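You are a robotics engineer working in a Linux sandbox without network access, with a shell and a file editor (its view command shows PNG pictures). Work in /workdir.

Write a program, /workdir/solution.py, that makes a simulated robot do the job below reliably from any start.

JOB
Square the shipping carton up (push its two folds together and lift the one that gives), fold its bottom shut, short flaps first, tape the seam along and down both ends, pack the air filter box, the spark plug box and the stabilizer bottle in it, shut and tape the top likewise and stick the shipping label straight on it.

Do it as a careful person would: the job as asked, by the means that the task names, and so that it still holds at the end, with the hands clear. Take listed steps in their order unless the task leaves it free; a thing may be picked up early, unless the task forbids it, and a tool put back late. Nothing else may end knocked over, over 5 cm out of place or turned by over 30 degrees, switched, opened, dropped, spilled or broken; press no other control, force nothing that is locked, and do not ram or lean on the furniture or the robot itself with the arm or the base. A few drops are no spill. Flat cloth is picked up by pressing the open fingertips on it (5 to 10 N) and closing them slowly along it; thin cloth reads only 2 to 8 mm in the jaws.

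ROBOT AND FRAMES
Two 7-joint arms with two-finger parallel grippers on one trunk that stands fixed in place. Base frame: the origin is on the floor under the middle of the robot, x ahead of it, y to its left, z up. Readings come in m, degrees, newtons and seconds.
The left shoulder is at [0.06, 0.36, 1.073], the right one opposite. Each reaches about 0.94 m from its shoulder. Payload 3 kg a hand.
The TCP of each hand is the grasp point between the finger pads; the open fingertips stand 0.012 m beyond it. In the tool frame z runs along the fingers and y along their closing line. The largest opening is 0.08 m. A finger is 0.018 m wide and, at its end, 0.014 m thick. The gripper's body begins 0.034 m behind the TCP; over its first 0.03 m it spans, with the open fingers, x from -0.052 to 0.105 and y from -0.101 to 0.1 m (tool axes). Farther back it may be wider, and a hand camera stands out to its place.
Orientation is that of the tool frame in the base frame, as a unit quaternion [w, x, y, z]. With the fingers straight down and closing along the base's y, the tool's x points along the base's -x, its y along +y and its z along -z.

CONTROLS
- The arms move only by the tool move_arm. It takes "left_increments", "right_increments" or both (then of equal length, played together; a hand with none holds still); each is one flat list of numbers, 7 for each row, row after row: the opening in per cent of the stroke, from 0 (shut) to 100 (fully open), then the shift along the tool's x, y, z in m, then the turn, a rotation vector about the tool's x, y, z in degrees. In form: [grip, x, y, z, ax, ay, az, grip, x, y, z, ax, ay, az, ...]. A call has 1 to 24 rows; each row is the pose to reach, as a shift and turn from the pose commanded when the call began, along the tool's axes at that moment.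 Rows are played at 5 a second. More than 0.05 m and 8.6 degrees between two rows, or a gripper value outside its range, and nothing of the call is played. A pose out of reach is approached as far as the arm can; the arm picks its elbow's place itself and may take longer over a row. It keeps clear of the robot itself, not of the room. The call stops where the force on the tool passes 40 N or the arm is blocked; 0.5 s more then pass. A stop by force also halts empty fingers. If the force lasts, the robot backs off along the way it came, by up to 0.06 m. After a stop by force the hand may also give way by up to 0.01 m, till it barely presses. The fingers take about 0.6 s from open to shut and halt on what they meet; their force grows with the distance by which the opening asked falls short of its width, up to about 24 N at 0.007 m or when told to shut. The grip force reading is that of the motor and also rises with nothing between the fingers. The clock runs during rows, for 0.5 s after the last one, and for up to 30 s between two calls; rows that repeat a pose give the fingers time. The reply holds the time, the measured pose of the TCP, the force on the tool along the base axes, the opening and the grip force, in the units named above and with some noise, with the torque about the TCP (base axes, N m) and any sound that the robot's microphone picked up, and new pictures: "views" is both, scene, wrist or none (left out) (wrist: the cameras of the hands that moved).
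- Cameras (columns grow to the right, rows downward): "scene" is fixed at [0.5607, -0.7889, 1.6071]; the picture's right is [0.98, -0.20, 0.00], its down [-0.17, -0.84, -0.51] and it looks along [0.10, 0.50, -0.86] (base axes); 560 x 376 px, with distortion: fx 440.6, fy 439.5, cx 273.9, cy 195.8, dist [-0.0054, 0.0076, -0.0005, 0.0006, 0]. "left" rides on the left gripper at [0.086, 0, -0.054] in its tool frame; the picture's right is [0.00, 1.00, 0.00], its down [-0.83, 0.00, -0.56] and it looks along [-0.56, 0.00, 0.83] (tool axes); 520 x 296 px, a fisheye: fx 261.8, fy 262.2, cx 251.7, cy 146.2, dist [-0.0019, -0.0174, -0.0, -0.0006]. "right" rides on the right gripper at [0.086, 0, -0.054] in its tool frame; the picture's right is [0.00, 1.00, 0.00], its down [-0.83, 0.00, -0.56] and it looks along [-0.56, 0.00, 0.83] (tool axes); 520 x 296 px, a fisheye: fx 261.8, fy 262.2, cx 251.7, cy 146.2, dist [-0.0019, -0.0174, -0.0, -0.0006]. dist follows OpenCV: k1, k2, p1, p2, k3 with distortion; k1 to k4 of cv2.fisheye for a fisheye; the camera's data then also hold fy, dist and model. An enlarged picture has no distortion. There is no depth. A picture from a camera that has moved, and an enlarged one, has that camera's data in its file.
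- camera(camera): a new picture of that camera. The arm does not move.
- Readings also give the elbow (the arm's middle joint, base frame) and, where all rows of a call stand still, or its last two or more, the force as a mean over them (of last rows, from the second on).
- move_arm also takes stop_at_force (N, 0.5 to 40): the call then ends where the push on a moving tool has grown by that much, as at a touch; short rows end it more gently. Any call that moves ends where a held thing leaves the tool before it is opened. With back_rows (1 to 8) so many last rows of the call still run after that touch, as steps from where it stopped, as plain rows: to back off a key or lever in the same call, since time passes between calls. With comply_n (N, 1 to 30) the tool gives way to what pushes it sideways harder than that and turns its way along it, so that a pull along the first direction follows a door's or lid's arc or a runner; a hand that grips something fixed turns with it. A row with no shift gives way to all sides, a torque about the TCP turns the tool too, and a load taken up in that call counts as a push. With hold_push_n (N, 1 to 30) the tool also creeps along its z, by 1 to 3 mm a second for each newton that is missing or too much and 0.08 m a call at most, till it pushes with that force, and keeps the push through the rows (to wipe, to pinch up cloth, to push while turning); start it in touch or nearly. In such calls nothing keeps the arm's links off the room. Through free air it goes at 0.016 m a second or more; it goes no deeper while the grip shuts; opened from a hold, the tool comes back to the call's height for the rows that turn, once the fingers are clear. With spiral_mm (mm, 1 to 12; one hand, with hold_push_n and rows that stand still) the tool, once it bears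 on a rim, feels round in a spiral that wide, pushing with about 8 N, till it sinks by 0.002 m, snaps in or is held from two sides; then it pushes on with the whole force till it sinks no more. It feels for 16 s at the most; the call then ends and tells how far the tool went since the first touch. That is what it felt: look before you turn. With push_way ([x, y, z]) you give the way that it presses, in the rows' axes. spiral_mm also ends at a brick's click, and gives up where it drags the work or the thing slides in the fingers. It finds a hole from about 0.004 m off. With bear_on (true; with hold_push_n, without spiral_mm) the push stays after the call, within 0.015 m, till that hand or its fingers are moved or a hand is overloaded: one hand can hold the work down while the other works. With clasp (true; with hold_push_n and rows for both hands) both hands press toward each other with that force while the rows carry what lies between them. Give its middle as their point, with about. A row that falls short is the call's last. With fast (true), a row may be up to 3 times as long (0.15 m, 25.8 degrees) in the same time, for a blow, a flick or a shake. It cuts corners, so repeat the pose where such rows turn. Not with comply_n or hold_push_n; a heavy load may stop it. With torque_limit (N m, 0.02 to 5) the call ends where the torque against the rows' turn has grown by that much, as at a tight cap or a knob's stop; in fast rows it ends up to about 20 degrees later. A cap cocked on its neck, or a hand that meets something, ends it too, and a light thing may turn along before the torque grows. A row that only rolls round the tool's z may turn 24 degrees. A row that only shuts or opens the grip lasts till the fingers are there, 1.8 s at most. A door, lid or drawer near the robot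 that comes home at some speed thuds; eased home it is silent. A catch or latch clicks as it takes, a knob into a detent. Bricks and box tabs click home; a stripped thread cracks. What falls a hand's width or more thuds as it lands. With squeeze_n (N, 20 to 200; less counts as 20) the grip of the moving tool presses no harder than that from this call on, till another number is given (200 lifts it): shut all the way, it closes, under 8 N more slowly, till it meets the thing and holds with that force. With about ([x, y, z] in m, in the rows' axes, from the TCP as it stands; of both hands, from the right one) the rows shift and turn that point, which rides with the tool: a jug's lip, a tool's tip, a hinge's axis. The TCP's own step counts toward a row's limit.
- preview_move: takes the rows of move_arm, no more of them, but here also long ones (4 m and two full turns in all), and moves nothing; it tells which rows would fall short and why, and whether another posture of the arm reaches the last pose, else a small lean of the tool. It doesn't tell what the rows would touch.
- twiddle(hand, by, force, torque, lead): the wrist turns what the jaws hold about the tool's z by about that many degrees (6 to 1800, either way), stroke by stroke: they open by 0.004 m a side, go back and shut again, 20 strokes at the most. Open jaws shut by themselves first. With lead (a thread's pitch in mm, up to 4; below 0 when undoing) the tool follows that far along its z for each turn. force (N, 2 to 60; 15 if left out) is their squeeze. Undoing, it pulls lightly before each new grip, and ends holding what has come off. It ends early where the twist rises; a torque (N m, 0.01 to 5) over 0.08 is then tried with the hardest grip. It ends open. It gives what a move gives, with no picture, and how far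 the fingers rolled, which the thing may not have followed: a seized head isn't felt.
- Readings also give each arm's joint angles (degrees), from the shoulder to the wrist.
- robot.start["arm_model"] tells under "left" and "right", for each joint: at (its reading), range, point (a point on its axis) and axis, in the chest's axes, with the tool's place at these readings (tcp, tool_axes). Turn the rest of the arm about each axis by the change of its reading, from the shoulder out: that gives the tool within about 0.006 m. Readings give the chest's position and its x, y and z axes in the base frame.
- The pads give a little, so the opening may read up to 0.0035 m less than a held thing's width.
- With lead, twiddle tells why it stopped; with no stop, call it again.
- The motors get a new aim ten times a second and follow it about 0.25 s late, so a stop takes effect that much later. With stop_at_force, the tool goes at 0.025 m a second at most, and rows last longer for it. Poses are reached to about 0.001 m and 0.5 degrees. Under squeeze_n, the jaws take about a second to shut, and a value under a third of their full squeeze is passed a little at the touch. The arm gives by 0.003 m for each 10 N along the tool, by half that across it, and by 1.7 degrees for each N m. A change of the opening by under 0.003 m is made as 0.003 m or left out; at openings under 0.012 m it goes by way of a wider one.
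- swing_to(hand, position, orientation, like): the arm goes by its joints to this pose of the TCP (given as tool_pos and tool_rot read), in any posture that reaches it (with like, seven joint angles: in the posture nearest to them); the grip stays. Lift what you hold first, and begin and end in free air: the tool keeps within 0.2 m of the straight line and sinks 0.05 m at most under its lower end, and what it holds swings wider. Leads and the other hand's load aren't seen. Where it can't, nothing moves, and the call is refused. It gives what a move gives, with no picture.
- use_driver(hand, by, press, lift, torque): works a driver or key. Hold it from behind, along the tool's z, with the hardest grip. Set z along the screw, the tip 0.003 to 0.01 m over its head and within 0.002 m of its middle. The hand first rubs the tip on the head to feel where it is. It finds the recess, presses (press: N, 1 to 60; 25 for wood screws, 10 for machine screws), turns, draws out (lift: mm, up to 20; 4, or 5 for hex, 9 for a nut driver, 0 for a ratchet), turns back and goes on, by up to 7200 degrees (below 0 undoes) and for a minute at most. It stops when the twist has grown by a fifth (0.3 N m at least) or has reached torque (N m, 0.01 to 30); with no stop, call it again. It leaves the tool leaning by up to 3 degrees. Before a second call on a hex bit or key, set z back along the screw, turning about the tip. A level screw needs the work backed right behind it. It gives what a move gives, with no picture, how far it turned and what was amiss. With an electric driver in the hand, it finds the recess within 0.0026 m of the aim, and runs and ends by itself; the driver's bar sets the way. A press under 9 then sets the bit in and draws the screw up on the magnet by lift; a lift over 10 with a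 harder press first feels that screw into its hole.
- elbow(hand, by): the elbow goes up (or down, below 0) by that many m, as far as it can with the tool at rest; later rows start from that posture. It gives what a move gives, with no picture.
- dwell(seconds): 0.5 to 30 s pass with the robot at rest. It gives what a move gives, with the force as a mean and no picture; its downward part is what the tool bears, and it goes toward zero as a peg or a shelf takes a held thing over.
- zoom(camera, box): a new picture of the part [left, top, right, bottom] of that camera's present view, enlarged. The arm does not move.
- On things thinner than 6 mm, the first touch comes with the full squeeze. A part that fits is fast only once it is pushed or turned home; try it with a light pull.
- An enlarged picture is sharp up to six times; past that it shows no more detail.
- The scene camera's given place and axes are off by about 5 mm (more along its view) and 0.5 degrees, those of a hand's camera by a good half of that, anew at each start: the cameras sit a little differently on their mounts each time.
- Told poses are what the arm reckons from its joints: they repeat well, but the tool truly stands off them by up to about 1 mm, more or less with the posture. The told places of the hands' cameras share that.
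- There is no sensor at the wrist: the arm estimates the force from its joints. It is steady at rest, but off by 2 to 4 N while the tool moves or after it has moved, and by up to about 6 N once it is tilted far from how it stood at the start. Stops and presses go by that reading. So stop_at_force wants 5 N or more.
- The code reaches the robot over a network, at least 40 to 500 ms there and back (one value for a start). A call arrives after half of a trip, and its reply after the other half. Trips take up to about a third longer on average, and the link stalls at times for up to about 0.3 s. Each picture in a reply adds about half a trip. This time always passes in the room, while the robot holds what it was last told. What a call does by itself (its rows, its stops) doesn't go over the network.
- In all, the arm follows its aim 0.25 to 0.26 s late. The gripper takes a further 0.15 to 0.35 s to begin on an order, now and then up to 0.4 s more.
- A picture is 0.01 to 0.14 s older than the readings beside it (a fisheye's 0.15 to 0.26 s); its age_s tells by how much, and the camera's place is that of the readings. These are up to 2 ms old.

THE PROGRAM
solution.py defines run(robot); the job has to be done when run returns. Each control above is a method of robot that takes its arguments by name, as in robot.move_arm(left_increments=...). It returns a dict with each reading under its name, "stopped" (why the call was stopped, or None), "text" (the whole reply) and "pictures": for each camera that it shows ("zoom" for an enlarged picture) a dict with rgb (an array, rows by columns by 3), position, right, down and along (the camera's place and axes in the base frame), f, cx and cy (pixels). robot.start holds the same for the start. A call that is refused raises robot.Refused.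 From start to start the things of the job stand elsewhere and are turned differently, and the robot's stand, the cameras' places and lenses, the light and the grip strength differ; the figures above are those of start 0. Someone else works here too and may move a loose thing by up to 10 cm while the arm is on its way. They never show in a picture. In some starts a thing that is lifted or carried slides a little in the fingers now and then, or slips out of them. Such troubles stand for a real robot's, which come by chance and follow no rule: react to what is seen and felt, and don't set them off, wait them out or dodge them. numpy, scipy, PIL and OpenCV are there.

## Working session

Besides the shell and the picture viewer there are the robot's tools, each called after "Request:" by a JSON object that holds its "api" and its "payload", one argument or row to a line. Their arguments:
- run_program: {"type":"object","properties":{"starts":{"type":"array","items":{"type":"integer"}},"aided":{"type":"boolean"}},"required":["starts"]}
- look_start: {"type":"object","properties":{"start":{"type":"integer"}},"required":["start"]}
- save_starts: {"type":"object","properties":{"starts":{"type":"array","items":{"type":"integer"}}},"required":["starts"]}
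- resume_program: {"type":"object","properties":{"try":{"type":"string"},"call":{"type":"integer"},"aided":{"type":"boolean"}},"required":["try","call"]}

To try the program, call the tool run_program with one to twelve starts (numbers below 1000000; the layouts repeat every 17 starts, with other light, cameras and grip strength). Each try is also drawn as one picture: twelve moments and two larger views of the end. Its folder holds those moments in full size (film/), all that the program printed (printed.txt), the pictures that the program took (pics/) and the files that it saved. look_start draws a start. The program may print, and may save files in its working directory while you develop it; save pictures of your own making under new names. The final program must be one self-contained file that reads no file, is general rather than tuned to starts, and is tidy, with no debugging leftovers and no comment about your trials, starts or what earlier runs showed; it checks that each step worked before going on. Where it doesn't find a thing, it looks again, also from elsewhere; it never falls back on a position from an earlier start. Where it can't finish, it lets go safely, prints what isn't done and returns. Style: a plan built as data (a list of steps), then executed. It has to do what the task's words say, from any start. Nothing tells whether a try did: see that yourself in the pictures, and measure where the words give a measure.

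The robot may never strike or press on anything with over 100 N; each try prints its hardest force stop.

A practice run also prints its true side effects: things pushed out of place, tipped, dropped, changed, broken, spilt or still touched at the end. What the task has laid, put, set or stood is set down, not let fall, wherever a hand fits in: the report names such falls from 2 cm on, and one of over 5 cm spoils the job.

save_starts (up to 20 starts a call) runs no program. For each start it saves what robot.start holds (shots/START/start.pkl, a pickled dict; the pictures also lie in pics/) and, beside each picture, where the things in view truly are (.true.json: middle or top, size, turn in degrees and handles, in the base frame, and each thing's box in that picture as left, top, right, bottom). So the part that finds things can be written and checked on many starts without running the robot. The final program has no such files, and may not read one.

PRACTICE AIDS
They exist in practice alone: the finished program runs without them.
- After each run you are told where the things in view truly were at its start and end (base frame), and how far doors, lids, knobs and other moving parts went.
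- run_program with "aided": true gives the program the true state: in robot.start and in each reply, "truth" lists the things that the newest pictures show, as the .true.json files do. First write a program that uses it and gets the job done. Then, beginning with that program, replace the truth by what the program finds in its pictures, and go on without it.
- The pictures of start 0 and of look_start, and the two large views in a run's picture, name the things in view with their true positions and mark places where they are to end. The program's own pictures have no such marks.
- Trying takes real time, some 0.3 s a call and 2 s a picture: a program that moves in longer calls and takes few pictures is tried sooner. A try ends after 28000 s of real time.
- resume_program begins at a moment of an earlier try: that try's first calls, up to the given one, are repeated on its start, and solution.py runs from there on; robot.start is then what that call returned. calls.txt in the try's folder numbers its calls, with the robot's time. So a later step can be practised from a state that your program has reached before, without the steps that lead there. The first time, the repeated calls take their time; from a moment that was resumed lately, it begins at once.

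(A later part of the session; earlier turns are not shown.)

```bash
cd /workdir && cat src/h_moves.py src/i_places.py
```

```text
# ---------------------------------------------------------------- strokes of the hands

# Waypoints for one hand or both, in m and degrees a row, with rows of rest at the end.  A push of
# `limit` N means a jam; a stroke with `gauge` presses the fingertips on the table to feel its height.
Stroke = namedtuple("Stroke", "left right step turn hold limit gauge", defaults=[None, None, 0.018, 8, 1, None, False])


def pair(sides, pose_for, stages, **pace):
    """A stroke through some stages in which each hand works on its own side of the carton."""
    return Stroke(*([pose_for(k, *np.atleast_1d(stage)) for stage in stages] for k in sides), **pace)


def path_of(hand, strokes):
    return [pose for stroke in strokes for pose in getattr(stroke, hand) or ()]


def edge_at(point, R, grip):
    """The pose that puts the fingertips' edge on the camera's side at a point."""
    return Pose(point - R @ FINGERTIP, R, grip)


def way(carton, to, lift):
    """The carton on its way to another place or stance, so far over the table."""
    over = [carton.posed(pose.p, pose.R).pose for pose in [carton.pose] + interpolate(carton.pose, to.pose, 12)]
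    return [shifted(pose, lift * Z) for pose in over] + over[-1:]


def carried(pose, carton, to, lift):
    return [compose(stage, relative(carton.pose, pose)) for stage in way(carton, to, lift)]


def dragging(carton, to):
    """Both fingertips of the right hand press on the flat carton and slide it along."""
    press = Pose(at_height(carton.c + 0.02 * carton.a, TABLE + 0.019), level(carton.yaw + 90) @ DOWN, 100)
    path = carried(press, carton, to, 0)
    return [Stroke(right=[shifted(press, 0.02 * Z)]), Stroke(right=[press], step=0.005, hold=2),
            Stroke(right=path, step=0.012, turn=3), Stroke(right=[shifted(path[-1], 0.04 * Z)])]


# By the walls' angle: the left hand's lean, its height on the wall, and how far the carton slides along.
RISING = np.array([(20, 10, 0.004, 0), (26, 15, 0.0055, 0), (32, 22, 0.0075, 0.005), (40, 30, 0.01, 0.01),
                   (48, 38, 0.013, 0.02), (56, 45, 0.016, 0.03), (64, 52, 0.024, 0.04), (72, 58, 0.032, 0.05),
                   (80, 64, 0.04, 0.05), (90, 70, 0.045, 0.05)])


def squared(carton):
    slide = RISING[-1, 3] - np.interp(carton.skew, RISING[:, 0], RISING[:, 3])
    return lying(carton.wall(2) + slide * carton.a, carton.yaw, 90)


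def squaring(carton, to):
    """Push the folds together, lift the right one and bend the walls past square, so that they stay."""
    a = carton.a
    left_fold, right_fold = (at_height(carton.wall(2), TABLE) + along * a for along in (-0.11, 0.26))

    def edge(k, point, lean):
        out = (-a, a)[k]
        return edge_at(point, aim(-blend(Z, out, lean), -out), 60)

    def flat(k, inward, up):
        if k == 0:
            return edge(0, left_fold + inward * a + (0.003 + up) * Z, 8)
        return edge(1, right_fold - inward * a + (0.0088 + up) * Z, 12)

    def rising(k, angle, out=0.0, up=0.0):
        lean, height, slide = (np.interp(angle, RISING[:, 0], column) for column in RISING.T[1:])
        middle, wall = at_height(to.c, TABLE + 0.0035 + up) + (slide - RISING[-1, 3]) * a, blend(a, Z, angle)
        if k == 0:
            point = middle - (0.107 + out) * a + (height - 0.0035) / wall[2] * wall + CARD * blend(Z, -a, angle)
            return edge(0, point, lean)
        return edge(1, middle + (0.11 + out) * a + 0.15 * wall - (0.006 * Z if angle > 50 else 0.002 * a), 12)

    if carton.skew < 12:
        start = [pair((0, 1), flat, [(-0.008, 0.012)]),
                 Stroke([flat(0, -0.008, -0.003)], [flat(1, -0.008, -0.0076)], step=0.004, hold=2, gauge=True),
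                 pair((0, 1), flat, [(-0.008, 0)], step=0.004, hold=2),
                 pair((0, 1), flat, [(0.015, 0)], step=0.002, hold=2),
                 Stroke(right=[flat(1, 0.015, 0.03)], step=0.003)]
    else:
        first = max(20, carton.skew)
        up = 0.0085 if first > 50 else 0.001
        start = [pair((0, 1), rising, [(first, 0.02, up)]),
                 pair((0, 1), rising, [(first, -0.003, up), (first, -0.002, 0)], step=0.004)]
    aside = rising(0, 90, 0.12, 0.15)._replace(R=rising(0, 50).R)
    return start + [
        pair((0, 1), rising, [angle for angle in RISING[:, 0] if angle > min(carton.skew, 89)], step=0.008),
        Stroke(left=[rising(0, 90, 0.03, 0.02), aside], step=0.03),
        Stroke(right=[rising(1, angle) for angle in (100, 110, 120, 130)], step=0.008, hold=60),
        Stroke(right=[rising(1, angle, 0.03, 0.02) for angle in (130, 110, 90)], step=0.012),
        Stroke(right=[rising(1, 90, 0.06, 0.05)])]


def clasping(carton, to, sides, offset, camera):
    """Clasp two opposite walls between the hands and tip the carton over."""
    def hold(k, away):
        out = carton.outward(k)
        return edge_at(carton.wall(k) + offset + (CARD + away) * out, aim(-blend(out, camera, 13), camera), 50)

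    tight, loose, clear = ([carried(hold(k, away), carton, to, 0.012) for k in sides] for away in (-0.0045, 0.02, 0.035))
    return [pair(sides, hold, [0.02]), pair(sides, hold, [-0.0045], step=0.006, hold=2),
            Stroke(*(path[:1] for path in tight), step=0.006),
            Stroke(*(path[1:-1] for path in tight), step=0.01, turn=4),
            Stroke(*(path[-1:] for path in tight), step=0.004, hold=2),
            Stroke(*([near[-1], shifted(far[-1], 0.04 * Z)] for near, far in zip(loose, clear)))]


def edge_pinch(carton, k, angle, grip, aside=0.0, slant=0):
    """The jaws over the free edge of a long flap, the camera toward -a and slanted that way."""
    hinge, along, normal = carton.flap(k, angle)
    p = hinge + (FLAP - 0.014) * along + CARD / 2 * normal + aside * carton.a
    return Pose(p, aim(-blend(along, -carton.a, slant), -carton.a), grip)


def by_the_flap(carton, to, hand, lift, aside, slant):
    """Carry the carton by its -n long flap."""
    pinch = edge_pinch(carton, 2, carton.flaps[2], 50, aside, slant)
    path = carried(gripping(pinch, 0), carton, to, lift)
    loose = gripping(path[-1], 50)
    return [Stroke(**{hand: poses}, **pace) for poses, pace in (
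        ([backed(pinch, 0.045)], {}), ([pinch], {}), ([gripping(pinch, 0)], dict(hold=5)),
        (path[:-1], dict(turn=5)), (path[-1:], dict(step=0.006)), ([loose], dict(hold=4)), ([backed(loose, 0.05)], {}))]


def carrying(carton, to):
    """Bring the carton to another place or stance in the way that its present stance allows."""
    if carton.skew < 12:
        return dragging(carton, to)
    if abs(carton.n[2]) > 0.9:
        return clasping(carton, to, SHORT, 0.03 * carton.n + 0.018 * carton.u, blend(carton.n, carton.u, 54))
    if carton.flaps[2:].max() > 20 and carton.u[2] > 0.9:
        return clasping(carton, to, (3, 2), 0.025 * carton.u, blend(carton.u, -carton.a, 15))
    if carton.u[2] < -0.9:
        return clasping(carton, to, LONG, -0.055 * carton.a - 0.012 * carton.u, blend(-carton.u, -carton.a, 40))
    if abs(carton.a[2]) > 0.9:
        return by_the_flap(carton, to, "left", 0.012, -0.06, 35)
    return by_the_flap(carton, to, "right", 0.002, 0, 0)


def pushing(carton, k, angle, radius, lean, camera):
    """The open hand leaning outward, its inmost fingertip corners on a flap's outer face."""
    hinge, along, normal = carton.flap(k, angle)
    out = carton.outward(k)
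    R = aim(-blend(Z, out, lean), camera)
    corners = np.array([(x, side * y, z) for side in (-1, 1) if side * R[:, 1] @ out < 0.1
                        for x in (-.009, .009) for y in (0.04, 0.054) for z in (0.0123, 0)]) @ R.T
    heights = corners @ normal
    weights = np.exp((heights.min() - heights) / 0.001)
    spot = weights @ corners / weights.sum()
    return Pose(hinge + radius * along - spot + (CARD + spot @ normal - heights.min()) * normal, R, 100)


def creasing_short(carton, _):
    """Push both short flaps far inward and hold them there, so that they spring back to shut."""
    def push(k, angle, out=0.0, up=0.0):
        radius, lean = np.interp(angle, [0, 60, 135], [0.062, 0.05, 0.04]), np.interp(angle, [-45, 0, 135], [62, 45, 25])
        return shifted(pushing(carton, k, angle, radius, lean, -carton.n), out * carton.outward(k) + up * Z - 0.015 * carton.n)

    first = carton.flaps[:2].min() - 8
    return [pair(SHORT, push, [(first, 0.03, 0.01)]), pair(SHORT, push, np.linspace(first, 135, 14), step=0.01),
            pair(SHORT, push, [141, 147], step=0.004, hold=75),
            pair(SHORT, push, [135, 115, 100, 80, 60, (40, 0.02, 0.03)])]


def creasing_long(carton, _):
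    """Push both long flaps down on the short ones; they spring back half way."""
    def push(k, angle, away=0.0):
        radius, lean = np.interp(angle, [0, 76], [0.06, 0.05]), np.interp(angle, [-30, 0, 76], [55, 50, 40])
        return shifted(pushing(carton, k, angle, radius, lean, carton.outward(k)), away * (carton.outward(k) + Z))

    first = carton.flaps[2:].min() - 12
    return [pair((3, 2), push, [(first, 0.01)]), pair((3, 2), push, [first, first + 20], step=0.008),
            pair((3, 2), push, np.linspace(first + 20, 84, 9), step=0.005, hold=0, limit=24),
            pair((3, 2), push, [84], hold=40), pair((3, 2), push, [60, 40, 25, (25, 0.03)])]


def spreading(carton, sides, widest):
    """Bend two opposite flaps outward with the fingertips, from within."""
    def press(k, angle, back=0.0):
        hinge, along, _ = carton.flap(k, angle)
        out = carton.outward(k)
        return backed(edge_at(hinge + 0.058 * along, aim(-blend(Z, out, 25), out), 60), back)

    first = carton.flaps[list(sides)].max() + 14
    return [pair(sides, press, [(first, 0.05)]), pair(sides, press, [first], step=0.015),
            pair(sides, press, np.linspace(first, widest, 9), step=0.01, hold=10),
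            pair(sides, press, [*np.linspace(widest, -15, 6), (-15, 0.05)], step=0.015)]


def spreading_short(carton, _):
    return spreading(carton, SHORT, -82)


def spreading_long(carton, _):
    return spreading(carton, (3, 2), -88)


def raising_long(carton, _):
    """Pinch both spread long flaps and roll them up again."""
    def pinch(k, share, grip, back=0.0):
        angle = carton.flaps[k] + share * (-2 - carton.flaps[k])
        return backed(edge_pinch(carton, k, angle, grip, *((0.068, 0), (-0.068, 20))[k - 2]), back)

    return [pair((3, 2), pinch, [(0, 50, 0.045)]), pair((3, 2), pinch, [(0, 50)]),
            pair((3, 2), pinch, [(0, 0)], hold=5),
            pair((3, 2), pinch, [(share, 0) for share in np.linspace(0, 1, 7)], turn=5, hold=8),
            pair((3, 2), pinch, [(0.75, 0)], turn=5), pair((3, 2), pinch, [(0.75, 50)], hold=4),
            pair((3, 2), pinch, [(0.75, 50, 0.05)])]


def straddling(carton):
    """The left hand brings both long flaps down, one fingertip on each, near the -a end."""
    def pose(angle, half, press=0.0):
        c, s = cos_sin(angle)
        height = HALF[2] + ((HALF[1] - half) * c + CARD) / s - press
        R = aim(-blend(Z, -carton.a, 35), -carton.a)
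        return edge_at(carton.c - 0.07 * carton.a + height * Z, R, grip_for(2 * half))

    return [Stroke([pose(30, 0.04, -0.02)]),
            Stroke([pose(*stage) for stage in ((30, 0.04), (40, 0.04), (50, 0.036), (60, 0.03), (75, 0.022),
                                               (90, 0.018), (90, 0.018, 0.008))], step=0.006)]


def holding_down(carton, press):
    """Both left fingertips on the +n long flap beside the tape's lane, the hand leaning away from it."""
    point = carton.c - 0.02 * carton.a + 0.055 * carton.n + (OUTER[2] - press) * Z
    return edge_at(point, aim(-blend(Z, carton.n, 45), carton.n), 100)


# The hand leans so far that the handle all but touches its camera: so the heavy gun cannot droop in the jaws.
GUN_GRASP = Pose(np.array([-0.041, -0.0155, 0.004]), aim(-blend(Z, -X, 17), -X), 0)


def by_the_tail(gun, lean, side):
    """The hand over the end of the gun's handle and leaning away from the roller; side 1 turns its camera toward that."""
    ahead = unit(at_height(gun.R[:, 0], 0))
    return Pose(gun.p + gun.R @ [-0.135, -0.0155, 0] + 0.004 * Z, aim(-blend(Z, -ahead, lean), side * ahead), 70)


TAIL_GRASPS = (-1, 20), (-1, 0), (-1, -15), (1, 20), (1, 0), (1, 40)
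HANGING_GUN = np.array([depth * blend(Z, X, angle) + aside * Y
                        for depth in (0.17, 0.28) for angle in (-30, 0, 30) for aside in (-0.05, 0.05)])


def laying_gun(gun, side):
    """The hand sets the hanging gun on its roller and lets it down flat."""
    ahead = gun.R[:, 0]
    return [gripping(shifted(by_the_tail(gun, 20 + angle / 3, side), 0.29 * (ahead + blend(-ahead, Z, angle))), 0)
            for angle in (85, 70, 55, 40, 25, 12, 3)]


def toppling(gun, way, lean, camera):
    """The shut fingers push over the gun that stands on edge."""
    top = gun.body().c + 0.046 * Z
    return [Pose(top + on * way + up * Z, aim(-blend(Z, camera, lean), camera), 0)
            for on, up in ((-0.055, 0.05), (-0.055, 0), (0.035, 0), (0.035, 0.05))]


def drawing(thing, shift, lean, camera):
    """Both fingertips come down on a thing and draw it over the table."""
    top = at_height(thing.body().c, skin(thing.body())[:, 2].max() + FINGERTIP[2] - 0.0045 + abs(lean) * 0.00013)
    return [Pose(top + on * shift + up * Z, aim(-blend(Z, camera, lean), camera), 20)
            for on, up in ((0, 0.04), (0, 0), (1, 0), (1, 0.04))]


def rolling(carton, along, height, tilt):
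    """The gun's frame with it upright in the lane, its roller so far toward -a and over the top."""
    G = frame(blend(-Z, -carton.a, tilt), blend(carton.a, -Z, tilt))
    return Pose(carton.c - along * carton.a + (OUTER[2] + 0.002 + height) * Z - G @ ROLLER, G)


def pressing(carton, along, tilt, force):
    """As rolling, with the roller on the top, allowing for how the arm gives."""
    stiff, soft = blend(-Z, -carton.a, tilt + 11.5), blend(carton.a, -Z, tilt + 11.5)
    return shifted(rolling(carton, along, 0.01, tilt), -force * (0.00036 * stiff[2] * stiff + 0.0018 * soft[2] * soft))


def taping(carton, _):
    """In outline, where the hands go while they tape."""
    lane = [(-0.14, 0.03, -10), (-0.14, -0.042, -10), (-0.114, 0.005, -10), (0.1, 0.005, -15), (0.13, 0.005, -45),
            (0.125, -0.046, -60), (0.125, -0.046, -38), (0.15, 0.04, -45)]
    return straddling(carton) + [Stroke([holding_down(carton, 0)], [compose(rolling(carton, *at), GUN_GRASP) for at in lane])]


# Where the hand lets each good go: along and across the carton, how much higher than it took the good
# from the table, and its roll and lean in degrees.
Slot = namedtuple("Slot", "along across up roll lean")
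PACKING_LEAN = 16
SLOTS = {AIR_FILTER: Slot(-0.025, -0.008, 0.019, -20, 18), SPARK_PLUG: Slot(0.038, -0.008, 0.025, 25, 18),
         BOTTLE: Slot(0.013, -0.004, 0.0045, 0, PACKING_LEAN)}


def lowering(carton, slot, taken_at):
    """The right hand in the open carton, its camera over the -n wall."""
    p = at_height(carton.c, taken_at + slot.up) + slot.along * carton.a + slot.across * carton.n
    return Pose(p, rot(-carton.n, slot.roll) @ aim(-blend(Z, carton.n, slot.lean), -carton.n), 60)


def packing(carton, _):
    """In outline, where the right hand goes while it packs."""
    return [Stroke(right=[lowering(carton, slot, TABLE + 2 * KINDS[name].stances[0][1]) for name, slot in SLOTS.items()])]


HANGING_LABEL = np.array([[-0.04, 0, 0.11], [0.04, 0, 0.11]])  # its far corners, seen from the hand


def peeling(feeder):
    """The left hand comes to the label's free end, rises with it as the jaws shut, and draws it off the feeder."""
    ahead = feeder.M[:, 0]
    return [Pose(feeder.c - back * ahead + up * Z, aim(blend(ahead, -Z, 32), -feeder.M[:, 1]), grip)
            for back, up, grip in ((0.099, 0.009, 40), (0.049, 0.009, 40), (0.048, 0.015, 0), (0.074, 0.059, 0), (0.149, 0.109, 0))]


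def label_place(carton):
    return carton.c + OUTER[2] * Z + 0.036 * carton.n


def laying(carton):
    """The left hand lets the hanging label's far edge down on the top, and then the rest of it."""
    far = label_place(carton) + 0.054 * carton.a
    return [Pose(far - back * carton.a + height * Z, aim(blend(carton.a, -Z, pitch), -carton.n), 0)
            for back, height, pitch in ((0.077, 0.1, 32), (0.077, 0.07, 32), (0.088, 0.052, 34),
                                        (0.096, 0.036, 40), (0.097, 0.026, 46), (0.097, 0.022, 46))]


def labelling(carton, _):
    """In outline, where the left hand goes while it lays the label."""
    return [Stroke(laying(carton))]


# ---------------------------------------------------------------- choosing places

SHARED = np.array([0.68, -0.26, 0])  # about here both arms reach, and the feeder and the gun leave room
STRETCH = 0.705


def lowest(points):
    """Of the points over each small patch of the table, the lowest."""
    points = points[np.argsort(points[:, 2])]
    return points[np.unique(np.round(points[:, :2] / 0.008), axis=0, return_index=True)[1]]


def rim(box):
    """Points along a box's edges."""
    return edge_samples(tuple(box.half), box.round, 0.02)[:, :3] @ box.R.T + box.c


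def part(items, first, last):
    return items[int(first * len(items)):int(np.ceil(last * len(items)))]


def hands_sweep(strokes, span=(0, 1)):
    return [placed(hand_shape(pose.grip), pose) for hand in HANDS
            for pose in densify(part(path_of(hand, strokes), *span), 0.025)]


def sweep(strokes, carton, to, span=(0, 1)):
    """The points that the hands and the carton pass through."""
    stages = [carton.changed(c=pose.p, M=pose.R) for pose in way(carton, to, 0)[:-1]] + [to]
    return lowest(np.vstack(hands_sweep(strokes, span)
                            + [rim(solid) for stage in part(stages, *span) for solid in stage.solids()]))


def excess(value, easy, hard):
    """A cost that is 0 up to an easy value and 1 at a hard one, and steep beyond that."""
    share = np.maximum((value - easy) / (hard - easy), 0)
    return share ** 3 + 30 * np.maximum(share - 1, 0)


class Station:
    """The steps that are done in one place, from the carry that leads there to the one that leads away."""

    def __init__(self, bench, carton, steps):
        self.bench, self.arms = bench, bench.rig.arms
        carton = carton.posed(SHARED, carton.M)
        self.first, self.paths, self.eases = steps[0].after(carton), [], {}
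        points, feet = [], []
        for step in steps:
            to = step.after(carton)
            strokes = step.strokes(carton, to)
            span = (0.6, 1) if step is steps[0] else (0, 0.4) if step.strokes is carrying else (0, 1)
            points.append(sweep(strokes, carton, to, span))
            feet += [skin(Box(to.c, to.M, OUTER))] * (span[1] == 1)
            self.paths += [(hand, part(path_of(hand, strokes), *span)) for hand in HANDS if path_of(hand, strokes)]
            carton = to
        self.points, self.feet = lowest(np.vstack(points)), np.vstack(feet)
        self.last, self.reserved = carton, NOTHING
        if steps[-1].strokes is labelling:
            self.reserved = lowest(np.vstack(hands_sweep([Stroke(peeling(bench.things[FEEDER]))])))
        self.tools = [(hand, np.array([pose.p for pose in path]), np.array([pose.R[:, 2] for pose in path]))
                      for hand, path in self.paths]

    def motion(self, dx, dy, turn):
        return Pose(self.first.c + [dx, dy, 0] - level(turn) @ self.first.c, level(turn))

    def strain(self, *shift):
        """What it costs in reach, and in overhang at the table's edge, to do the steps so far off."""
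        motion = self.motion(*shift)
        stretch = max(self.arms[hand].stretch(placed(places, motion), ways @ motion.R.T).max()
                      for hand, places, ways in self.tools)
        return excess(stretch, 0.64, STRETCH) + excess(self.bench.front - placed(self.feet, motion)[:, 0].min(), -0.02, 0.02)

    def crowding(self, *shift):
        """What it costs in nearness to the things that have to stay where they are, and to the hand at the feeder."""
        motion = self.motion(*shift)
        return excess(min(clearance(placed(self.points, motion), self.bench.solids(*GOODS)),
                          clearance(placed(self.reserved, inverse(motion)), self.last.bulk())), 0.05, 0.008)

    def cramp(self, dx, dy, turn):
        """What it costs in nearness to the joints' limits."""
        cell = round(dx / 0.025), round(dy / 0.04), turn
        if cell not in self.eases:
            self.eases[cell] = min(self.bench.rig.best_ease(hand, [compose(self.motion(dx, dy, turn), pose) for pose in path])
                                   for hand, path in self.paths)
        return excess(self.eases[cell], 16, 3)

    def best_place(self):
        """The carton at the cheapest place; the costs that take long are reckoned only where they matter."""
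        shifts = itertools.product(np.arange(-0.11, 0.09, 0.01), np.arange(-0.14, 0.11, 0.01), range(-20, 21, 5))
        queue = sorted((np.sum(np.square(shift) / [0.1, 0.1, 2000]), 0, shift) for shift in shifts)
        costs = self.strain, self.crowding, self.cramp
        while True:
            cost, known, shift = heapq.heappop(queue)
            if known == len(costs):
                return self.first.moved(*shift)
            heapq.heappush(queue, (cost + costs[known](*shift), known + 1, shift))
```

```bash
cd /workdir && cat src/j_bench.py
```

```text
# ---------------------------------------------------------------- keeping track of the table

PARKED = {"left": Pose(np.array([0.42, 0.42, 1.08]), DOWN, 100), "right": Pose(np.array([0.42, -0.62, 1.08]), DOWN, 100)}
# x, y, z and twist of the stops from which each hand's camera surveys the table
SURVEY = {"right": [(0.53, -0.33, 1.08, 0), (0.64, -0.15, 1.02, -70), (0.68, -0.52, 1.02, 70), (0.62, -0.56, 1.0, 0)],
          "left": [(0.56, -0.22, 1.03, 15), (0.66, -0.06, 1.02, -80), (0.64, 0.06, 1.0, 0)]}
SURE_OF_CARTON = 0.42


def looking(target, towards, distance, dip):
    """The hand whose camera looks at a target from so far, toward a bearing and down by an angle."""
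    R = aim(blend(heading(towards), -Z, dip + 34), -heading(towards))
    return Pose(target - distance * blend(heading(towards), -Z, dip) - R @ CAMERA, R, 100)


class Bench:
    """What is known of the table, kept up to date with the hands' cameras."""

    def __init__(self, rig):
        self.rig = rig
        self.mounts = {hand: np.zeros(6) for hand in HANDS}
        self.carton, self.front, self.walls = None, None, []
        self.things, self.packed = {}, {}
        self.doubted, self.unwatched = set(), {LEAFLET}

    def solids(self, *without):
        return [solid._replace(half=np.maximum(solid.half, 0.007))
                for name, thing in self.things.items() if name not in without for solid in thing.solids()]

    def obstacles(self, *without):
        return self.solids(*without) + self.walls + (self.carton.bulk() if self.carton else [])

    def park(self, hand):
        if np.linalg.norm(self.rig.told[hand].p - PARKED[hand].p) > 0.01:
            self.rig.travel(hand, PARKED[hand], self.obstacles())

    def go(self, hand, pose, then=()):
        """Take one hand to a pose, after parking the other one if that is in its way."""
        points = [self.rig.outline(hand, stage) for stage in densify([pose, *then])]
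        beyond = (pose.p[1] - self.rig.told[OTHER[hand]].p[1]) * (1 if hand == "right" else -1)
        if beyond > -0.15 or clearance(np.vstack(points), self.rig.other_hand(hand)) < 0.04:
            self.park(OTHER[hand])
        self.rig.travel(hand, pose, self.obstacles(), then)

    def go_both(self, paths, boxes=()):
        """Take both hands to where their paths begin; the right one first if it is on the left one's side."""
        crossed = self.rig.told["right"].p[1] > paths["left"][0].p[1] - 0.22
        for hand in HANDS[::-1] if crossed else HANDS:
            self.rig.travel(hand, paths[hand][0], self.obstacles() + list(boxes), paths[hand][1:])

    def view(self, hand, pose=None):
        if pose:
            self.go(hand, pose)
        picture = self.rig.call("camera", camera=hand)["pictures"][hand]
        return View(picture, gripping(self.rig.pose(hand), grip_for(self.rig.gap(hand))), self.mounts[hand],
                    self.rig.other_hand(hand))

    def survey(self):
        """Find the flat carton, the table's edges and the other things, and how the cameras sit on the hands."""
        self.carton, self.things = None, {}
        offset = np.random.default_rng(int(self.rig.reading["clock"])).uniform(-0.03, 0.03, 3) * [1, 1, 0]
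        views = []
        for hand, stops in SURVEY.items():
            self.park(OTHER[hand])
            views += [self.view(hand, Pose(np.array(stop[:3]) + offset, level(stop[3]) @ DOWN, 100)) for stop in stops]
        _, flat = find_carton(views, [lying(SHARED + [0.04, -0.07, 0], -90, 2)], (0.16, 0.22), 50)
        flat = lying(flat.c, flat.yaw, 2)

        def model(v):
            self.mounts["left"][:], self.mounts["right"][:] = v[3:9], v[9:]
            return flat.moved(*v[:3]).solids()

        best = fit(views, model, np.zeros(15), [0.02, 0.02, 5] + ([0.003] * 3 + [0.0055] * 3) * 2,
                   reaches=(9, 7, 5, 3, 2, 2), noise=4)
        shares = [agreement([view], model(best)) for view in views]
        require(all(share > 0.35 for share, count in shares if count > 60), "the flat carton is not clearly seen")
        self.carton = flat.moved(*best[:3])
        self.front = table_front([view.behind(self.carton.solids()) for view in views])
        self.walls = [right_wall(views)]
        likeness, leaflet = find(LEAFLET, views, [np.array([1.05, -0.3, TABLE + 0.04])])
        if likeness > LIKELY:
            self.things[LEAFLET] = leaflet
        for name in (FEEDER, GUN, *GOODS):
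            self.seek(name, views)

    def confirm(self, name, views):
        """Whether the pictures show a thing about where it is thought to be; its place is then corrected."""
        views = [view.behind(self.obstacles(name)) for view in views]
        match = snapped(views, self.things[name])
        if match.likeness(views) > LIKELY:
            self.things[name] = match
        return self.things[name] is match

    def locate(self, name, views):
        """Whether the pictures show a thing in the open carton or anywhere on the table."""
        if not views or self.is_inside(name, views):
            return bool(views)
        views = [view.behind(self.obstacles(name)) for view in views]
        match = snapped(views, self.things[name]) if name in self.things else None
        likeness = match.likeness(views) if match else 0
        if likeness < CERTAIN or not match.is_upright():
            likeness, match = best_of([(likeness + 0.05, match), find(name, views, coloured_places(name, views))])
        found = likeness > LIKELY and match.c[0] < FARTHEST
        if found:
            self.things[name] = match
        return found

    def is_inside(self, name, views):
        """Whether the pictures show a good in the open carton; it then counts as packed."""
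        carton = self.carton
        if name not in GOODS or carton.far_flaps.min() < 90 or carton.u[2] < 0.9 or carton.flaps.max() > 0:
            return False
        views = [view.behind(carton.solids()) for view in views]
        places = [place for place in coloured_places(name, views, FLOOR)
                  if distance_to(Box(carton.c, carton.M, HALF), place) < 0 and any(view.sees(place[None]) for view in views)]
        match = find(name, views, places, FLOOR)[1]
        if match:
            self.packed[name] = match
            self.things.pop(name, None)
        return bool(match)

    def showing(self, name, views):
        """Those of the pictures that should show nearly all of a thing from near."""
        thing = self.things[name]
        points = rim(thing.solids()[0])
        near = [view.behind(self.obstacles(name)) for view in views if np.linalg.norm(view.p - thing.c) < 0.65]
        return [view for view in near if view.sees(points).mean() > 0.85]

    def views_of(self, target, boxes):
        """Two pictures of a place on the table, from near and from where the least is in the way."""
        hand = HANDS[int(target[1] < -0.1)]
        arm, spots, options = self.rig.arms[hand], skin(drum(at_height(target, TABLE + 0.025), UPRIGHT, 0.04, 0.01)), []
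        for ahead, aside in itertools.product((0.03, 0.11), (-25, 25, -55, 55, -85, 85, 0)):
            towards = bearing(target - arm.shoulder) + aside
            pose = looking(at_height(target, TABLE) + ahead * heading(towards), towards, 0.42, 54)
            pose = next((pose for pose in (shifted(pose, up * Z) for up in np.arange(0, 0.2, 0.03))
                         if clearance(self.rig.outline(hand, pose), self.obstacles()) > 0.03), None)
            if pose and arm.stretch(pose.p, pose.R[:, 2]) < STRETCH - 0.01:
                options.append((hidden(spots, pose.p + pose.R @ CAMERA, boxes).sum(), aside, pose))
        views = {}
        for _, aside, pose in sorted(options, key=lambda option: option[0]):
            if len(views) < 2 and aside not in views:
                with contextlib.suppress(Trouble):
                    views[aside] = self.view(hand, pose)
        return list(views.values())

    def seek(self, name, views=()):
        """Find a thing in the given pictures, if they show it plainly; or look where it was, and then all over the table."""
        if views and self.locate(name, views):
            if name in self.packed or (self.things[name].is_upright() and self.showing(name, views)):
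                return
        last = self.things[name].c if name in self.things else SHARED
        grid = [np.array([x, y, TABLE]) for x in (0.62, 0.84) for y in (-0.72, -0.44, -0.16, 0.12)]
        for target in sorted([last] + grid, key=lambda target: np.linalg.norm(target - last)):
            for _ in range(3):
                if not self.locate(name, self.views_of(target, self.obstacles(name))):
                    break
                if name in self.packed or np.linalg.norm((self.things[name].c - target)[:2]) < 0.07:
                    return
                target = self.things[name].c
        raise Trouble(f"the {name} is not to be seen")

    def look(self, *guesses):
        """Find the carton, which should be in one of the guessed states, from both sides; then check the rest."""
        self.carton, before = guesses[0], self.carton
        if any(abs(guess.n[2]) > 0.9 for guess in guesses):
            guesses += tuple(lying(before.c, -90, skew) for skew in (2, 25, 40, 55, 70))
        for aside, distance in (60, 0.48), (35, 0.55), (80, 0.5):
            self.go_both({hand: [looking(guesses[0].c, towards, distance, 44)]
                          for hand, towards in zip(HANDS, (-aside, aside))}, before.bulk())
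            for hand in HANDS:
                self.rig.straighten(hand)
            views = [self.view(hand) for hand in HANDS]
            behind = [view.behind(self.solids()) for view in views]
            share, carton = fitted_carton(behind, guesses[0])
            if share < SURE_OF_CARTON + 0.1:
                share, carton = best_of([(share, carton), find_carton(behind, guesses, 0.13, 45)])
            if share > SURE_OF_CARTON:
                self.carton = carton
                self.review(views)
                return views
        self.carton = before
        raise Trouble("the carton is not clearly seen")

    def review(self, views=()):
        """Look for the things that are in doubt, and for those that the pictures should show and don't."""
        for name, thing in self.things.items():
            clear = self.showing(name, views)
            if clear and name not in self.unwatched and max(thing.likeness(clear), snapped(clear, thing).likeness(clear)) < 0.45:
                self.doubted.add(name)
        for name in sorted(self.doubted):
            with contextlib.suppress(Trouble):
                self.seek(name, views)
                self.doubted.remove(name)
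```

```bash
cd /workdir && sed -n 1,330p src/k_job.py
```

```text
# ---------------------------------------------------------------- taking hold of things

# The hand's pose in the frame of the thing, with the opening to come with; the width between the jaws;
# and whether the thing can be packed with this grasp.
Grasp = namedtuple("Grasp", "pose width packs", defaults=[False])
# How to move a good: the hand, its grasp, the good at its new place, and the points that all this takes up.
Relay = namedtuple("Relay", "hand grasp place room")
GENTLE, FIRM = 20, 200


def grasps(thing):
    """The ways to take a good from above, the best first."""
    body, top = thing.body(), thing.skin()[:, 2].max()
    flat = [k for k in range(3) if abs(body.R[2, k]) < 0.5]
    if body.round and flat == [0, 1]:
        lines = [(heading(turn), 0.025, top, 0) for turn in range(0, 180, 20)]
    else:
        lines = [(body.R[:, k], 2 * body.half[j], top - 0.012 if body.round else top + 0.002, body.half[k] - 0.018)
                 for k, j in (flat, flat[::-1]) if body.half[j] < 0.035 and not (body.round and j == 2)]
    ways = itertools.product((0, 14, -14), (0, 0.9, -0.9), (PACKING_LEAN, 0, -16, 32, 45), (0.024, 0.012), lines, (1, -1))
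    return [Grasp(relative(thing.pose, Pose(at_height(body.c, z - abs(roll) * 0.0001) + share * slack * line,
                                            rot(line, roll) @ aim(-blend(Z, -sign * line, lean), sign * line),
                                            grip_for(width + spare))),
                  width, lean == PACKING_LEAN and not share and not roll and top < TABLE + 0.085)
            for roll, share, lean, spare, (line, width, z, slack), sign in ways if slack > 0 or not (share or roll)]


def seen_gun_grasp(view, hand_pose):
    """How the hand holds the gun, which may have slid or turned in the jaws, by where a picture shows its roller."""
    def underside(grasp):
        gun = compose(hand_pose, inverse(grasp))
        return block(gun.p + gun.R @ (ROLLER + 0.003 * X), gun.R, 0.0043, 0.002, TAPE / 2)

    candidates = [Pose(GUN_GRASP.p - slide * X, rot(Y, turn) @ GUN_GRASP.R, 0)
                  for slide in np.arange(-0.015, 0.0155, 0.0015) for turn in np.arange(-8, 8.1, 0.5)]
    contrast, best = max((view.stands_out(underside(grasp), orange)[0], i) for i, grasp in enumerate(candidates))
    require(contrast > 0.35, "the tape gun has turned in the jaws")
    return candidates[best]


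def elbow_room(thing, grasp):
    """The points that the hand takes up as it comes down to a grasp."""
    points = placed(hand_shape(grasp.pose.grip), compose(thing.pose, grasp.pose))
    return np.vstack([points, points + 0.04 * Z])


# ---------------------------------------------------------------- the job

class Packer:
    """Carries out the steps of the plan."""

    def __init__(self, robot):
        self.rig = Rig(robot)
        self.bench = Bench(self.rig)
        self.places, self.held, self.guesses = {}, {}, ()
        self.flat, self.open_carton, self.label, self.fixed = None, None, None, np.inf
        self.gun_home, self.gun_place, self.unbroken, self.passes = None, None, None, 0
        first_packing = next(i for i, step in enumerate(PLAN) if step.action is Packer.pack)
        self.sweeps = {step: None for step in PLAN[:first_packing + 1] if step.strokes}

    def work(self, plan):
        for i, step in enumerate(plan):
            if not self.accomplish(step):
                with contextlib.suppress(Trouble):
                    self.recover()
                print("Not done:", "; ".join(step.goal for step in plan[i:]))
                return
        print("Done.")

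    def accomplish(self, step):
        """Whether a step could be done, at the first attempt or a later one."""
        for attempt in range(ATTEMPTS):
            try:
                if attempt:
                    self.recover()
                step.action(self, step)
            except Exception as trouble:
                print(f"Trouble with '{step.goal}': {trouble}")
            else:
                if step.action is not Packer.pack:
                    self.sweeps.pop(step, None)
                self.guesses = ()
                return True
        return False

    def survey(self, _):
        self.bench.survey()
        arm, self.flat = self.rig.arms["right"], self.bench.carton
        gun = self.gun_home = self.bench.things[GUN]
        while arm.stretch(*compose(gun.pose, Pose(GUN_GRASP.p, GUN_GRASP.R[:, 2]))[:2]) > STRETCH - 0.01:
            gun = gun.moved(*0.01 * unit((arm.shoulder - gun.c)[:2]), 0)
        self.gun_place = gun

    def choose_places(self):
        """Choose where the carton is to stand for each step, unless the feeder is where it was; the gun has to be in its place."""
        self.bring_gun(self.gun_place)
        fixed = self.bench.things[FEEDER].skin()
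        if np.abs(fixed - self.fixed).max() < 0.02:
            return
        steps = [step for step in PLAN if step.strokes]
        carton, self.fixed, self.open_carton = self.flat, fixed, None
        for i, step in enumerate(steps):
            if step.strokes is carrying:
                last = next((j for j in range(i + 1, len(steps)) if steps[j].strokes is carrying), len(steps))
                self.places[step] = Station(self.bench, carton, steps[i:last + 1]).best_place()
            to = self.outcome(step, carton)
            if step in self.sweeps:
                self.sweeps[step] = sweep(step.strokes(carton, to), carton, to)
            if step.action is Packer.pack:
                self.open_carton = to
            carton = to

    def arrange(self, _):
        """Put the goods by, out of the carton's way and within reach, until they are packed."""
        self.choose_places()
        for name in GOODS:
            if not self.later_grasp(self.bench.things[name], HANDS, GOODS, 0.003):
                self.move_good(name)
        for name in self.near(np.vstack(list(self.sweeps.values())), 0.018):
            self.move_good(name)

    def outcome(self, step, carton):
        """How the carton should be after a step."""
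        return carton.posed(self.places[step].c, self.places[step].M) if step in self.places else step.after(carton)

    # ---- loose things

    def has_room(self, hand, thing, grasp, boxes, spare=0.0):
        pose, points = compose(thing.pose, grasp.pose), elbow_room(thing, grasp)
        return (self.rig.arms[hand].stretch(pose.p, pose.R[:, 2]) < STRETCH - 0.005 - spare
                and points[:, 2].min() > TABLE + 0.004 and clearance(points, boxes) > 0.005 + spare)

    def reaches(self, hand, thing, grasp, boxes, spare=0.0):
        pose = compose(thing.pose, grasp.pose)
        return self.rig.best_ease(hand, [shifted(pose, 0.07 * Z), pose], boxes) > 9 + 500 * spare

    def later_grasp(self, thing, hands, absent=(), spare=0.0):
        """A grasp for when the carton stands open: the right hand's to pack a good, or the left's to hand it over."""
        boxes = self.bench.solids(thing.name, *absent) + self.open_carton.bulk()
        return next((grasp for hand in hands[::-1] for grasp in grasps(thing) if (grasp.packs or hand == "left")
                     and all(test(hand, thing, grasp, boxes, spare) for test in (self.has_room, self.reaches))), None)

    def relay(self, name, hands, keep_clear, *absent):
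        """How to move a good to a free place from which one of the hands can take it later, if there is any."""
        thing, front, shoulder = self.bench.things[name], self.bench.front, self.rig.arms["right"].shoulder
        others = self.bench.solids(name, *absent)
        boxes = others + self.bench.carton.bulk()
        ways = [(hand, grasp) for grasp in grasps(thing) for hand in HANDS if self.has_room(hand, thing, grasp, boxes)]
        ways.sort(key=lambda way: not self.has_room(way[0], thing, way[1], boxes, 0.007))
        reached = functools.cache(lambda i: self.reaches(ways[i][0], thing, ways[i][1], boxes))
        places = [thing.moved(x - thing.c[0], y - thing.c[1], turn)
                  for x in np.arange(front + 0.03, 0.89, 0.025) for y in np.arange(-0.5, 0.23, 0.025)
                  for turn in ((0, 45, -45, 90, -90) if name != BOTTLE else (0, 90, -90))]
        places.sort(key=lambda place: np.linalg.norm(place.c - thing.c) + angle_between(place.M, thing.M) / 900
                    + 4 * max(np.linalg.norm((place.c - shoulder)[:2]) - 0.76, 0))
        for place in places if any(map(reached, range(len(ways)))) else ():
            points = place.rim()
            if (points[:, 0].min() > front + 0.01 and clearance(points, others) > 0.03
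                    and clearance(keep_clear, place.solids()) > 0.025
                    and (later := self.later_grasp(place, hands, absent, 0.008))):
                for i, (hand, grasp) in enumerate(ways):
                    if self.has_room(hand, place, grasp, boxes) and reached(i) and self.reaches(hand, place, grasp, boxes):
                        return Relay(hand, grasp, place, np.vstack([points, elbow_room(thing, grasp),
                                                                    elbow_room(place, grasp), elbow_room(place, later)]))
        return None

    def move_good(self, name, hands=HANDS, wanted=(), staying=()):
        """Move a good out of the way and off the wanted points; where others hem it in, move those first."""
        keep_clear, staying = np.vstack([*self.sweeps.values(), *wanted]), (name, *staying)
        loose = [good for good in GOODS if good not in staying]
        choices = [(hands, ()), (hands, loose)] if wanted or len(hands) == 1 else [(HANDS[1:], ()), (hands, ()), (hands, loose)]
        for remedy in self.bench.seek, self.drag, self.drag, None:
            if relay := next(filter(None, (self.relay(name, hands, keep_clear, *absent) for hands, absent in choices)), None):
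                break
            require(remedy, f"the {name} cannot be moved")
            remedy(name)
        for good in self.near(relay.room, 0.005, *staying):
            self.move_good(good, HANDS, (*wanted, relay.room), staying)
        self.take(relay.hand, name, relay.grasp)
        self.put(relay.hand, shifted(compose(relay.place.pose, relay.grasp.pose), 0.0005 * Z))
        self.bench.review([self.bench.view(relay.hand)])

    def free_way(self, name, paths, hands=HANDS[::-1]):
        """The first of some paths that a hand can follow clear of all but one thing, with that hand; or None."""
        boxes = self.bench.obstacles(name)
        for path in paths:
            able = [hand for hand in hands if all(self.rig.arms[hand].stretch(pose.p, pose.R[:, 2]) < STRETCH for pose in path)]
            if able and clearance([placed(hand_shape(pose.grip), pose) for pose in densify(path, 0.02)], boxes) > 0.007:
                for hand in able:
                    if self.rig.best_ease(hand, path, boxes) > 6:
                        return hand, path
        return None

    def can_slide(self, thing, to):
        """Whether a thing can slide to a place on the table without coming nearer to others than it has to."""
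        boxes, points = self.bench.obstacles(thing.name), (thing.rim() - thing.c) @ thing.M
        return to.c[0] > self.bench.front + 0.03 and (
            clearance([placed(points, pose) for pose in densify([thing.pose, to.pose], 0.02)], boxes)
            > min(clearance(thing.rim(), boxes), 0.008) - 0.003)

    def shove(self, way, thing, to):
        """Move a thing to about a place by a path of the fingertips, and look where it ends."""
        require(way, f"there is no room to get at the {thing.name}")
        hand, path = way
        self.bench.go(hand, path[0], path)
        self.bench.doubted.add(thing.name)
        self.rig.move(**{hand: path[1]}, step=0.005, hold=2)
        self.rig.move(**{hand: path[2:]}, step=0.008)
        self.bench.things[thing.name] = to
        self.bench.review()

    def drag(self, name, toward=SHARED):
        """Draw a thing that cannot be grasped where it lies to a freer place."""
        thing, boxes = self.bench.things[name], self.bench.obstacles(name)
        places = [thing.moved(*length * heading(turn)[:2], 0) for length in (0.05, 0.1, 0.15) for turn in range(0, 360, 30)]
        places.sort(key=lambda to: 0.3 * np.linalg.norm((to.c - toward)[:2]) - min(clearance(to.rim(), boxes), 0.09))
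        axis = thing.body().R[:, 2]
        cameras = (axis, -axis) if thing.body().round and abs(axis[2]) < 0.5 else [heading(turn) for turn in range(0, 360, 30)]
        way = self.free_way(name, (drawing(thing, to.c - thing.c, lean, camera) for to in places if self.can_slide(thing, to)
                                   for lean in (0, 14, -14) for camera in cameras))
        self.shove(way, thing, way and thing.moved(*(way[1][2].p - way[1][1].p)[:2], 0))

    def near(self, points, margin, *without):
        """The goods that lie near some points."""
        things = self.bench.things
        return (name for name in GOODS
                if name in things and name not in without and clearance(points, things[name].solids()) < margin)

    def make_room(self, points, margin):
        for name in self.near(points, margin):
            self.move_good(name, HANDS, [points])

    def take(self, hand, name, grasp, lift=0.06, squeeze=GENTLE, then=()):
        rig, bench = self.rig, self.bench
        planned = compose(bench.things[name].pose, grasp.pose)
        bench.go(hand, shifted(planned, 0.07 * Z), [planned, *then])
        bench.doubted.add(name)
        require(bench.confirm(name, [bench.view(hand)]), f"the {name} is not where it was")
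        pose = compose(bench.things[name].pose, grasp.pose)
        rig.move(**{hand: [shifted(pose, 0.06 * Z), shifted(pose, 0.025 * Z)]}, hold=0)
        require(not rig.move(**{hand: pose}, step=0.005, stop_at_force=9), f"the hand met something at the {name}")
        rig.set_grip(hand, 0, squeeze_n=squeeze)
        require(abs(rig.gap(hand) + 0.0015 - grasp.width) < 0.005, f"the {name} is not between the jaws")
        bench.doubted.remove(name)
        thing = bench.things.pop(name)
        self.held[hand] = thing, grasp
        rig.load[hand] = (thing.skin() - pose.p) @ pose.R
        rig.move(**{hand: shifted(rig.told[hand], lift * Z)}, step=0.012)

    def put(self, hand, pose, above=0.03, rise=0.07, early=1.0):
        """Set down what a hand holds, with the hand at a pose and opening to that pose's grip."""
        rig, shut = self.rig, gripping(pose, 0)
        if above:
            self.bench.go(hand, shifted(shut, above * Z), [shut])
            rig.move(**{hand: shifted(shut, 0.018 * Z)}, hold=0)
        rig.move(**{hand: shut}, step=0.005, stop_at_force=6)
        require(rig.told[hand].p[2] < pose.p[2] + early, "something is in the way")
        rig.set_grip(hand, pose.grip)
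        self.drop_from_mind(hand)
        rig.move(**{hand: shifted(rig.told[hand], rise * Z)}, hold=2)

    def drop_from_mind(self, hand):
        """Note that a hand no longer holds its thing, which is thought to be where it was let go."""
        thing, grasp = self.held.pop(hand)
        self.rig.load[hand] = NOTHING
        there = compose(self.rig.told[hand], inverse(grasp.pose))
        turn = bearing((there.R @ thing.M.T)[:, 0])
        self.bench.things[thing.name] = thing.moved(*(there.p - thing.c)[:2], turn)
        self.bench.doubted.add(thing.name)

    def pack(self, step):
        bench, name = self.bench, step.subject
        if name not in bench.packed:
            self.get_ready(step)
            self.open_carton = bench.carton
            if not self.later_grasp(bench.things[name], ["right"]):
                self.move_good(name, ["right"])
            grasp = self.later_grasp(bench.things[name], ["right"], (), 0.007) or self.later_grasp(bench.things[name], ["right"])
            require(grasp, f"the {name} cannot be taken up")
            taken_at = compose(bench.things[name].pose, grasp.pose).p[2]
            self.take("right", name, grasp)
            pose = lowering(bench.carton, self.slot(name), taken_at)
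            self.put("right", gripping(pose, grip_for(grasp.width + 0.014)), 0.18, 0.18, 0.02)
            bench.review([bench.view("right")])
        require(name in bench.packed, f"the {name} is not in the carton")

    def slot(self, name):
        """Where to let a good go; the bottle needs the floor and goes where it is farthest from the boxes."""
        carton, slot = self.bench.carton, SLOTS[name]
        boxes = [solid for good in self.bench.packed.values() for solid in good.solids()]
        alongs = np.arange(-0.019, 0.0195, 0.002) if name == BOTTLE else [slot.along]
        return slot._replace(along=max(alongs, key=lambda along: clearance(
            at_height(carton.c + along * carton.a, FLOOR + 0.01), boxes) - 0.1 * abs(along - slot.along)))

    # ---- the carton

    def play(self, strokes):
        rig, lift = self.rig, dict.fromkeys(HANDS, 0.0)
        for stroke in strokes:
            paths = {hand: [shifted(pose, lift[hand] * Z) for pose in path] for hand, path in zip(HANDS, stroke) if path}
            options = dict(squeeze_n=FIRM, **({"stop_at_force": stroke.limit} if stroke.limit else {}))
            require(not rig.move(**paths, step=stroke.step, turn=stroke.turn, hold=stroke.hold, **options), "the flaps jam")
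            for hand in paths if stroke.gauge else ():
                lift[hand] = np.clip(placed(fingers(60), rig.pose(hand))[:, 2].min() - TABLE, -0.002, 0.002)

    def perform(self, strokes):
        """Take the hands to where some strokes begin, and play them."""
        paths = {hand: path_of(hand, strokes) for hand in HANDS if path_of(hand, strokes)}
        if len(paths) == 2:
            self.bench.go_both(paths)
        else:
            (hand, path), = paths.items()
            self.bench.go(hand, path[0], path)
        self.play(strokes[1:])

    def get_ready(self, step):
        """See to it that what a step builds on still holds, and that the carton stands where the step is done."""
        self.choose_places()
        earlier = PLAN[:PLAN.index(step)][::-1]
        if step.needs:
            self.handle(next(other for other in earlier if other.strokes is step.needs))
        if step.strokes is not carrying and (self.bench.carton.skew < 12 or step.strokes is not squaring):
            placing = next(other for other in earlier if other.strokes is carrying)
            if not placing.done(self.bench.carton, self.outcome(placing, self.bench.carton), 2):
                self.handle(placing)

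    def handle(self, step):
        """Carry the carton, or work on it where it stands."""
```

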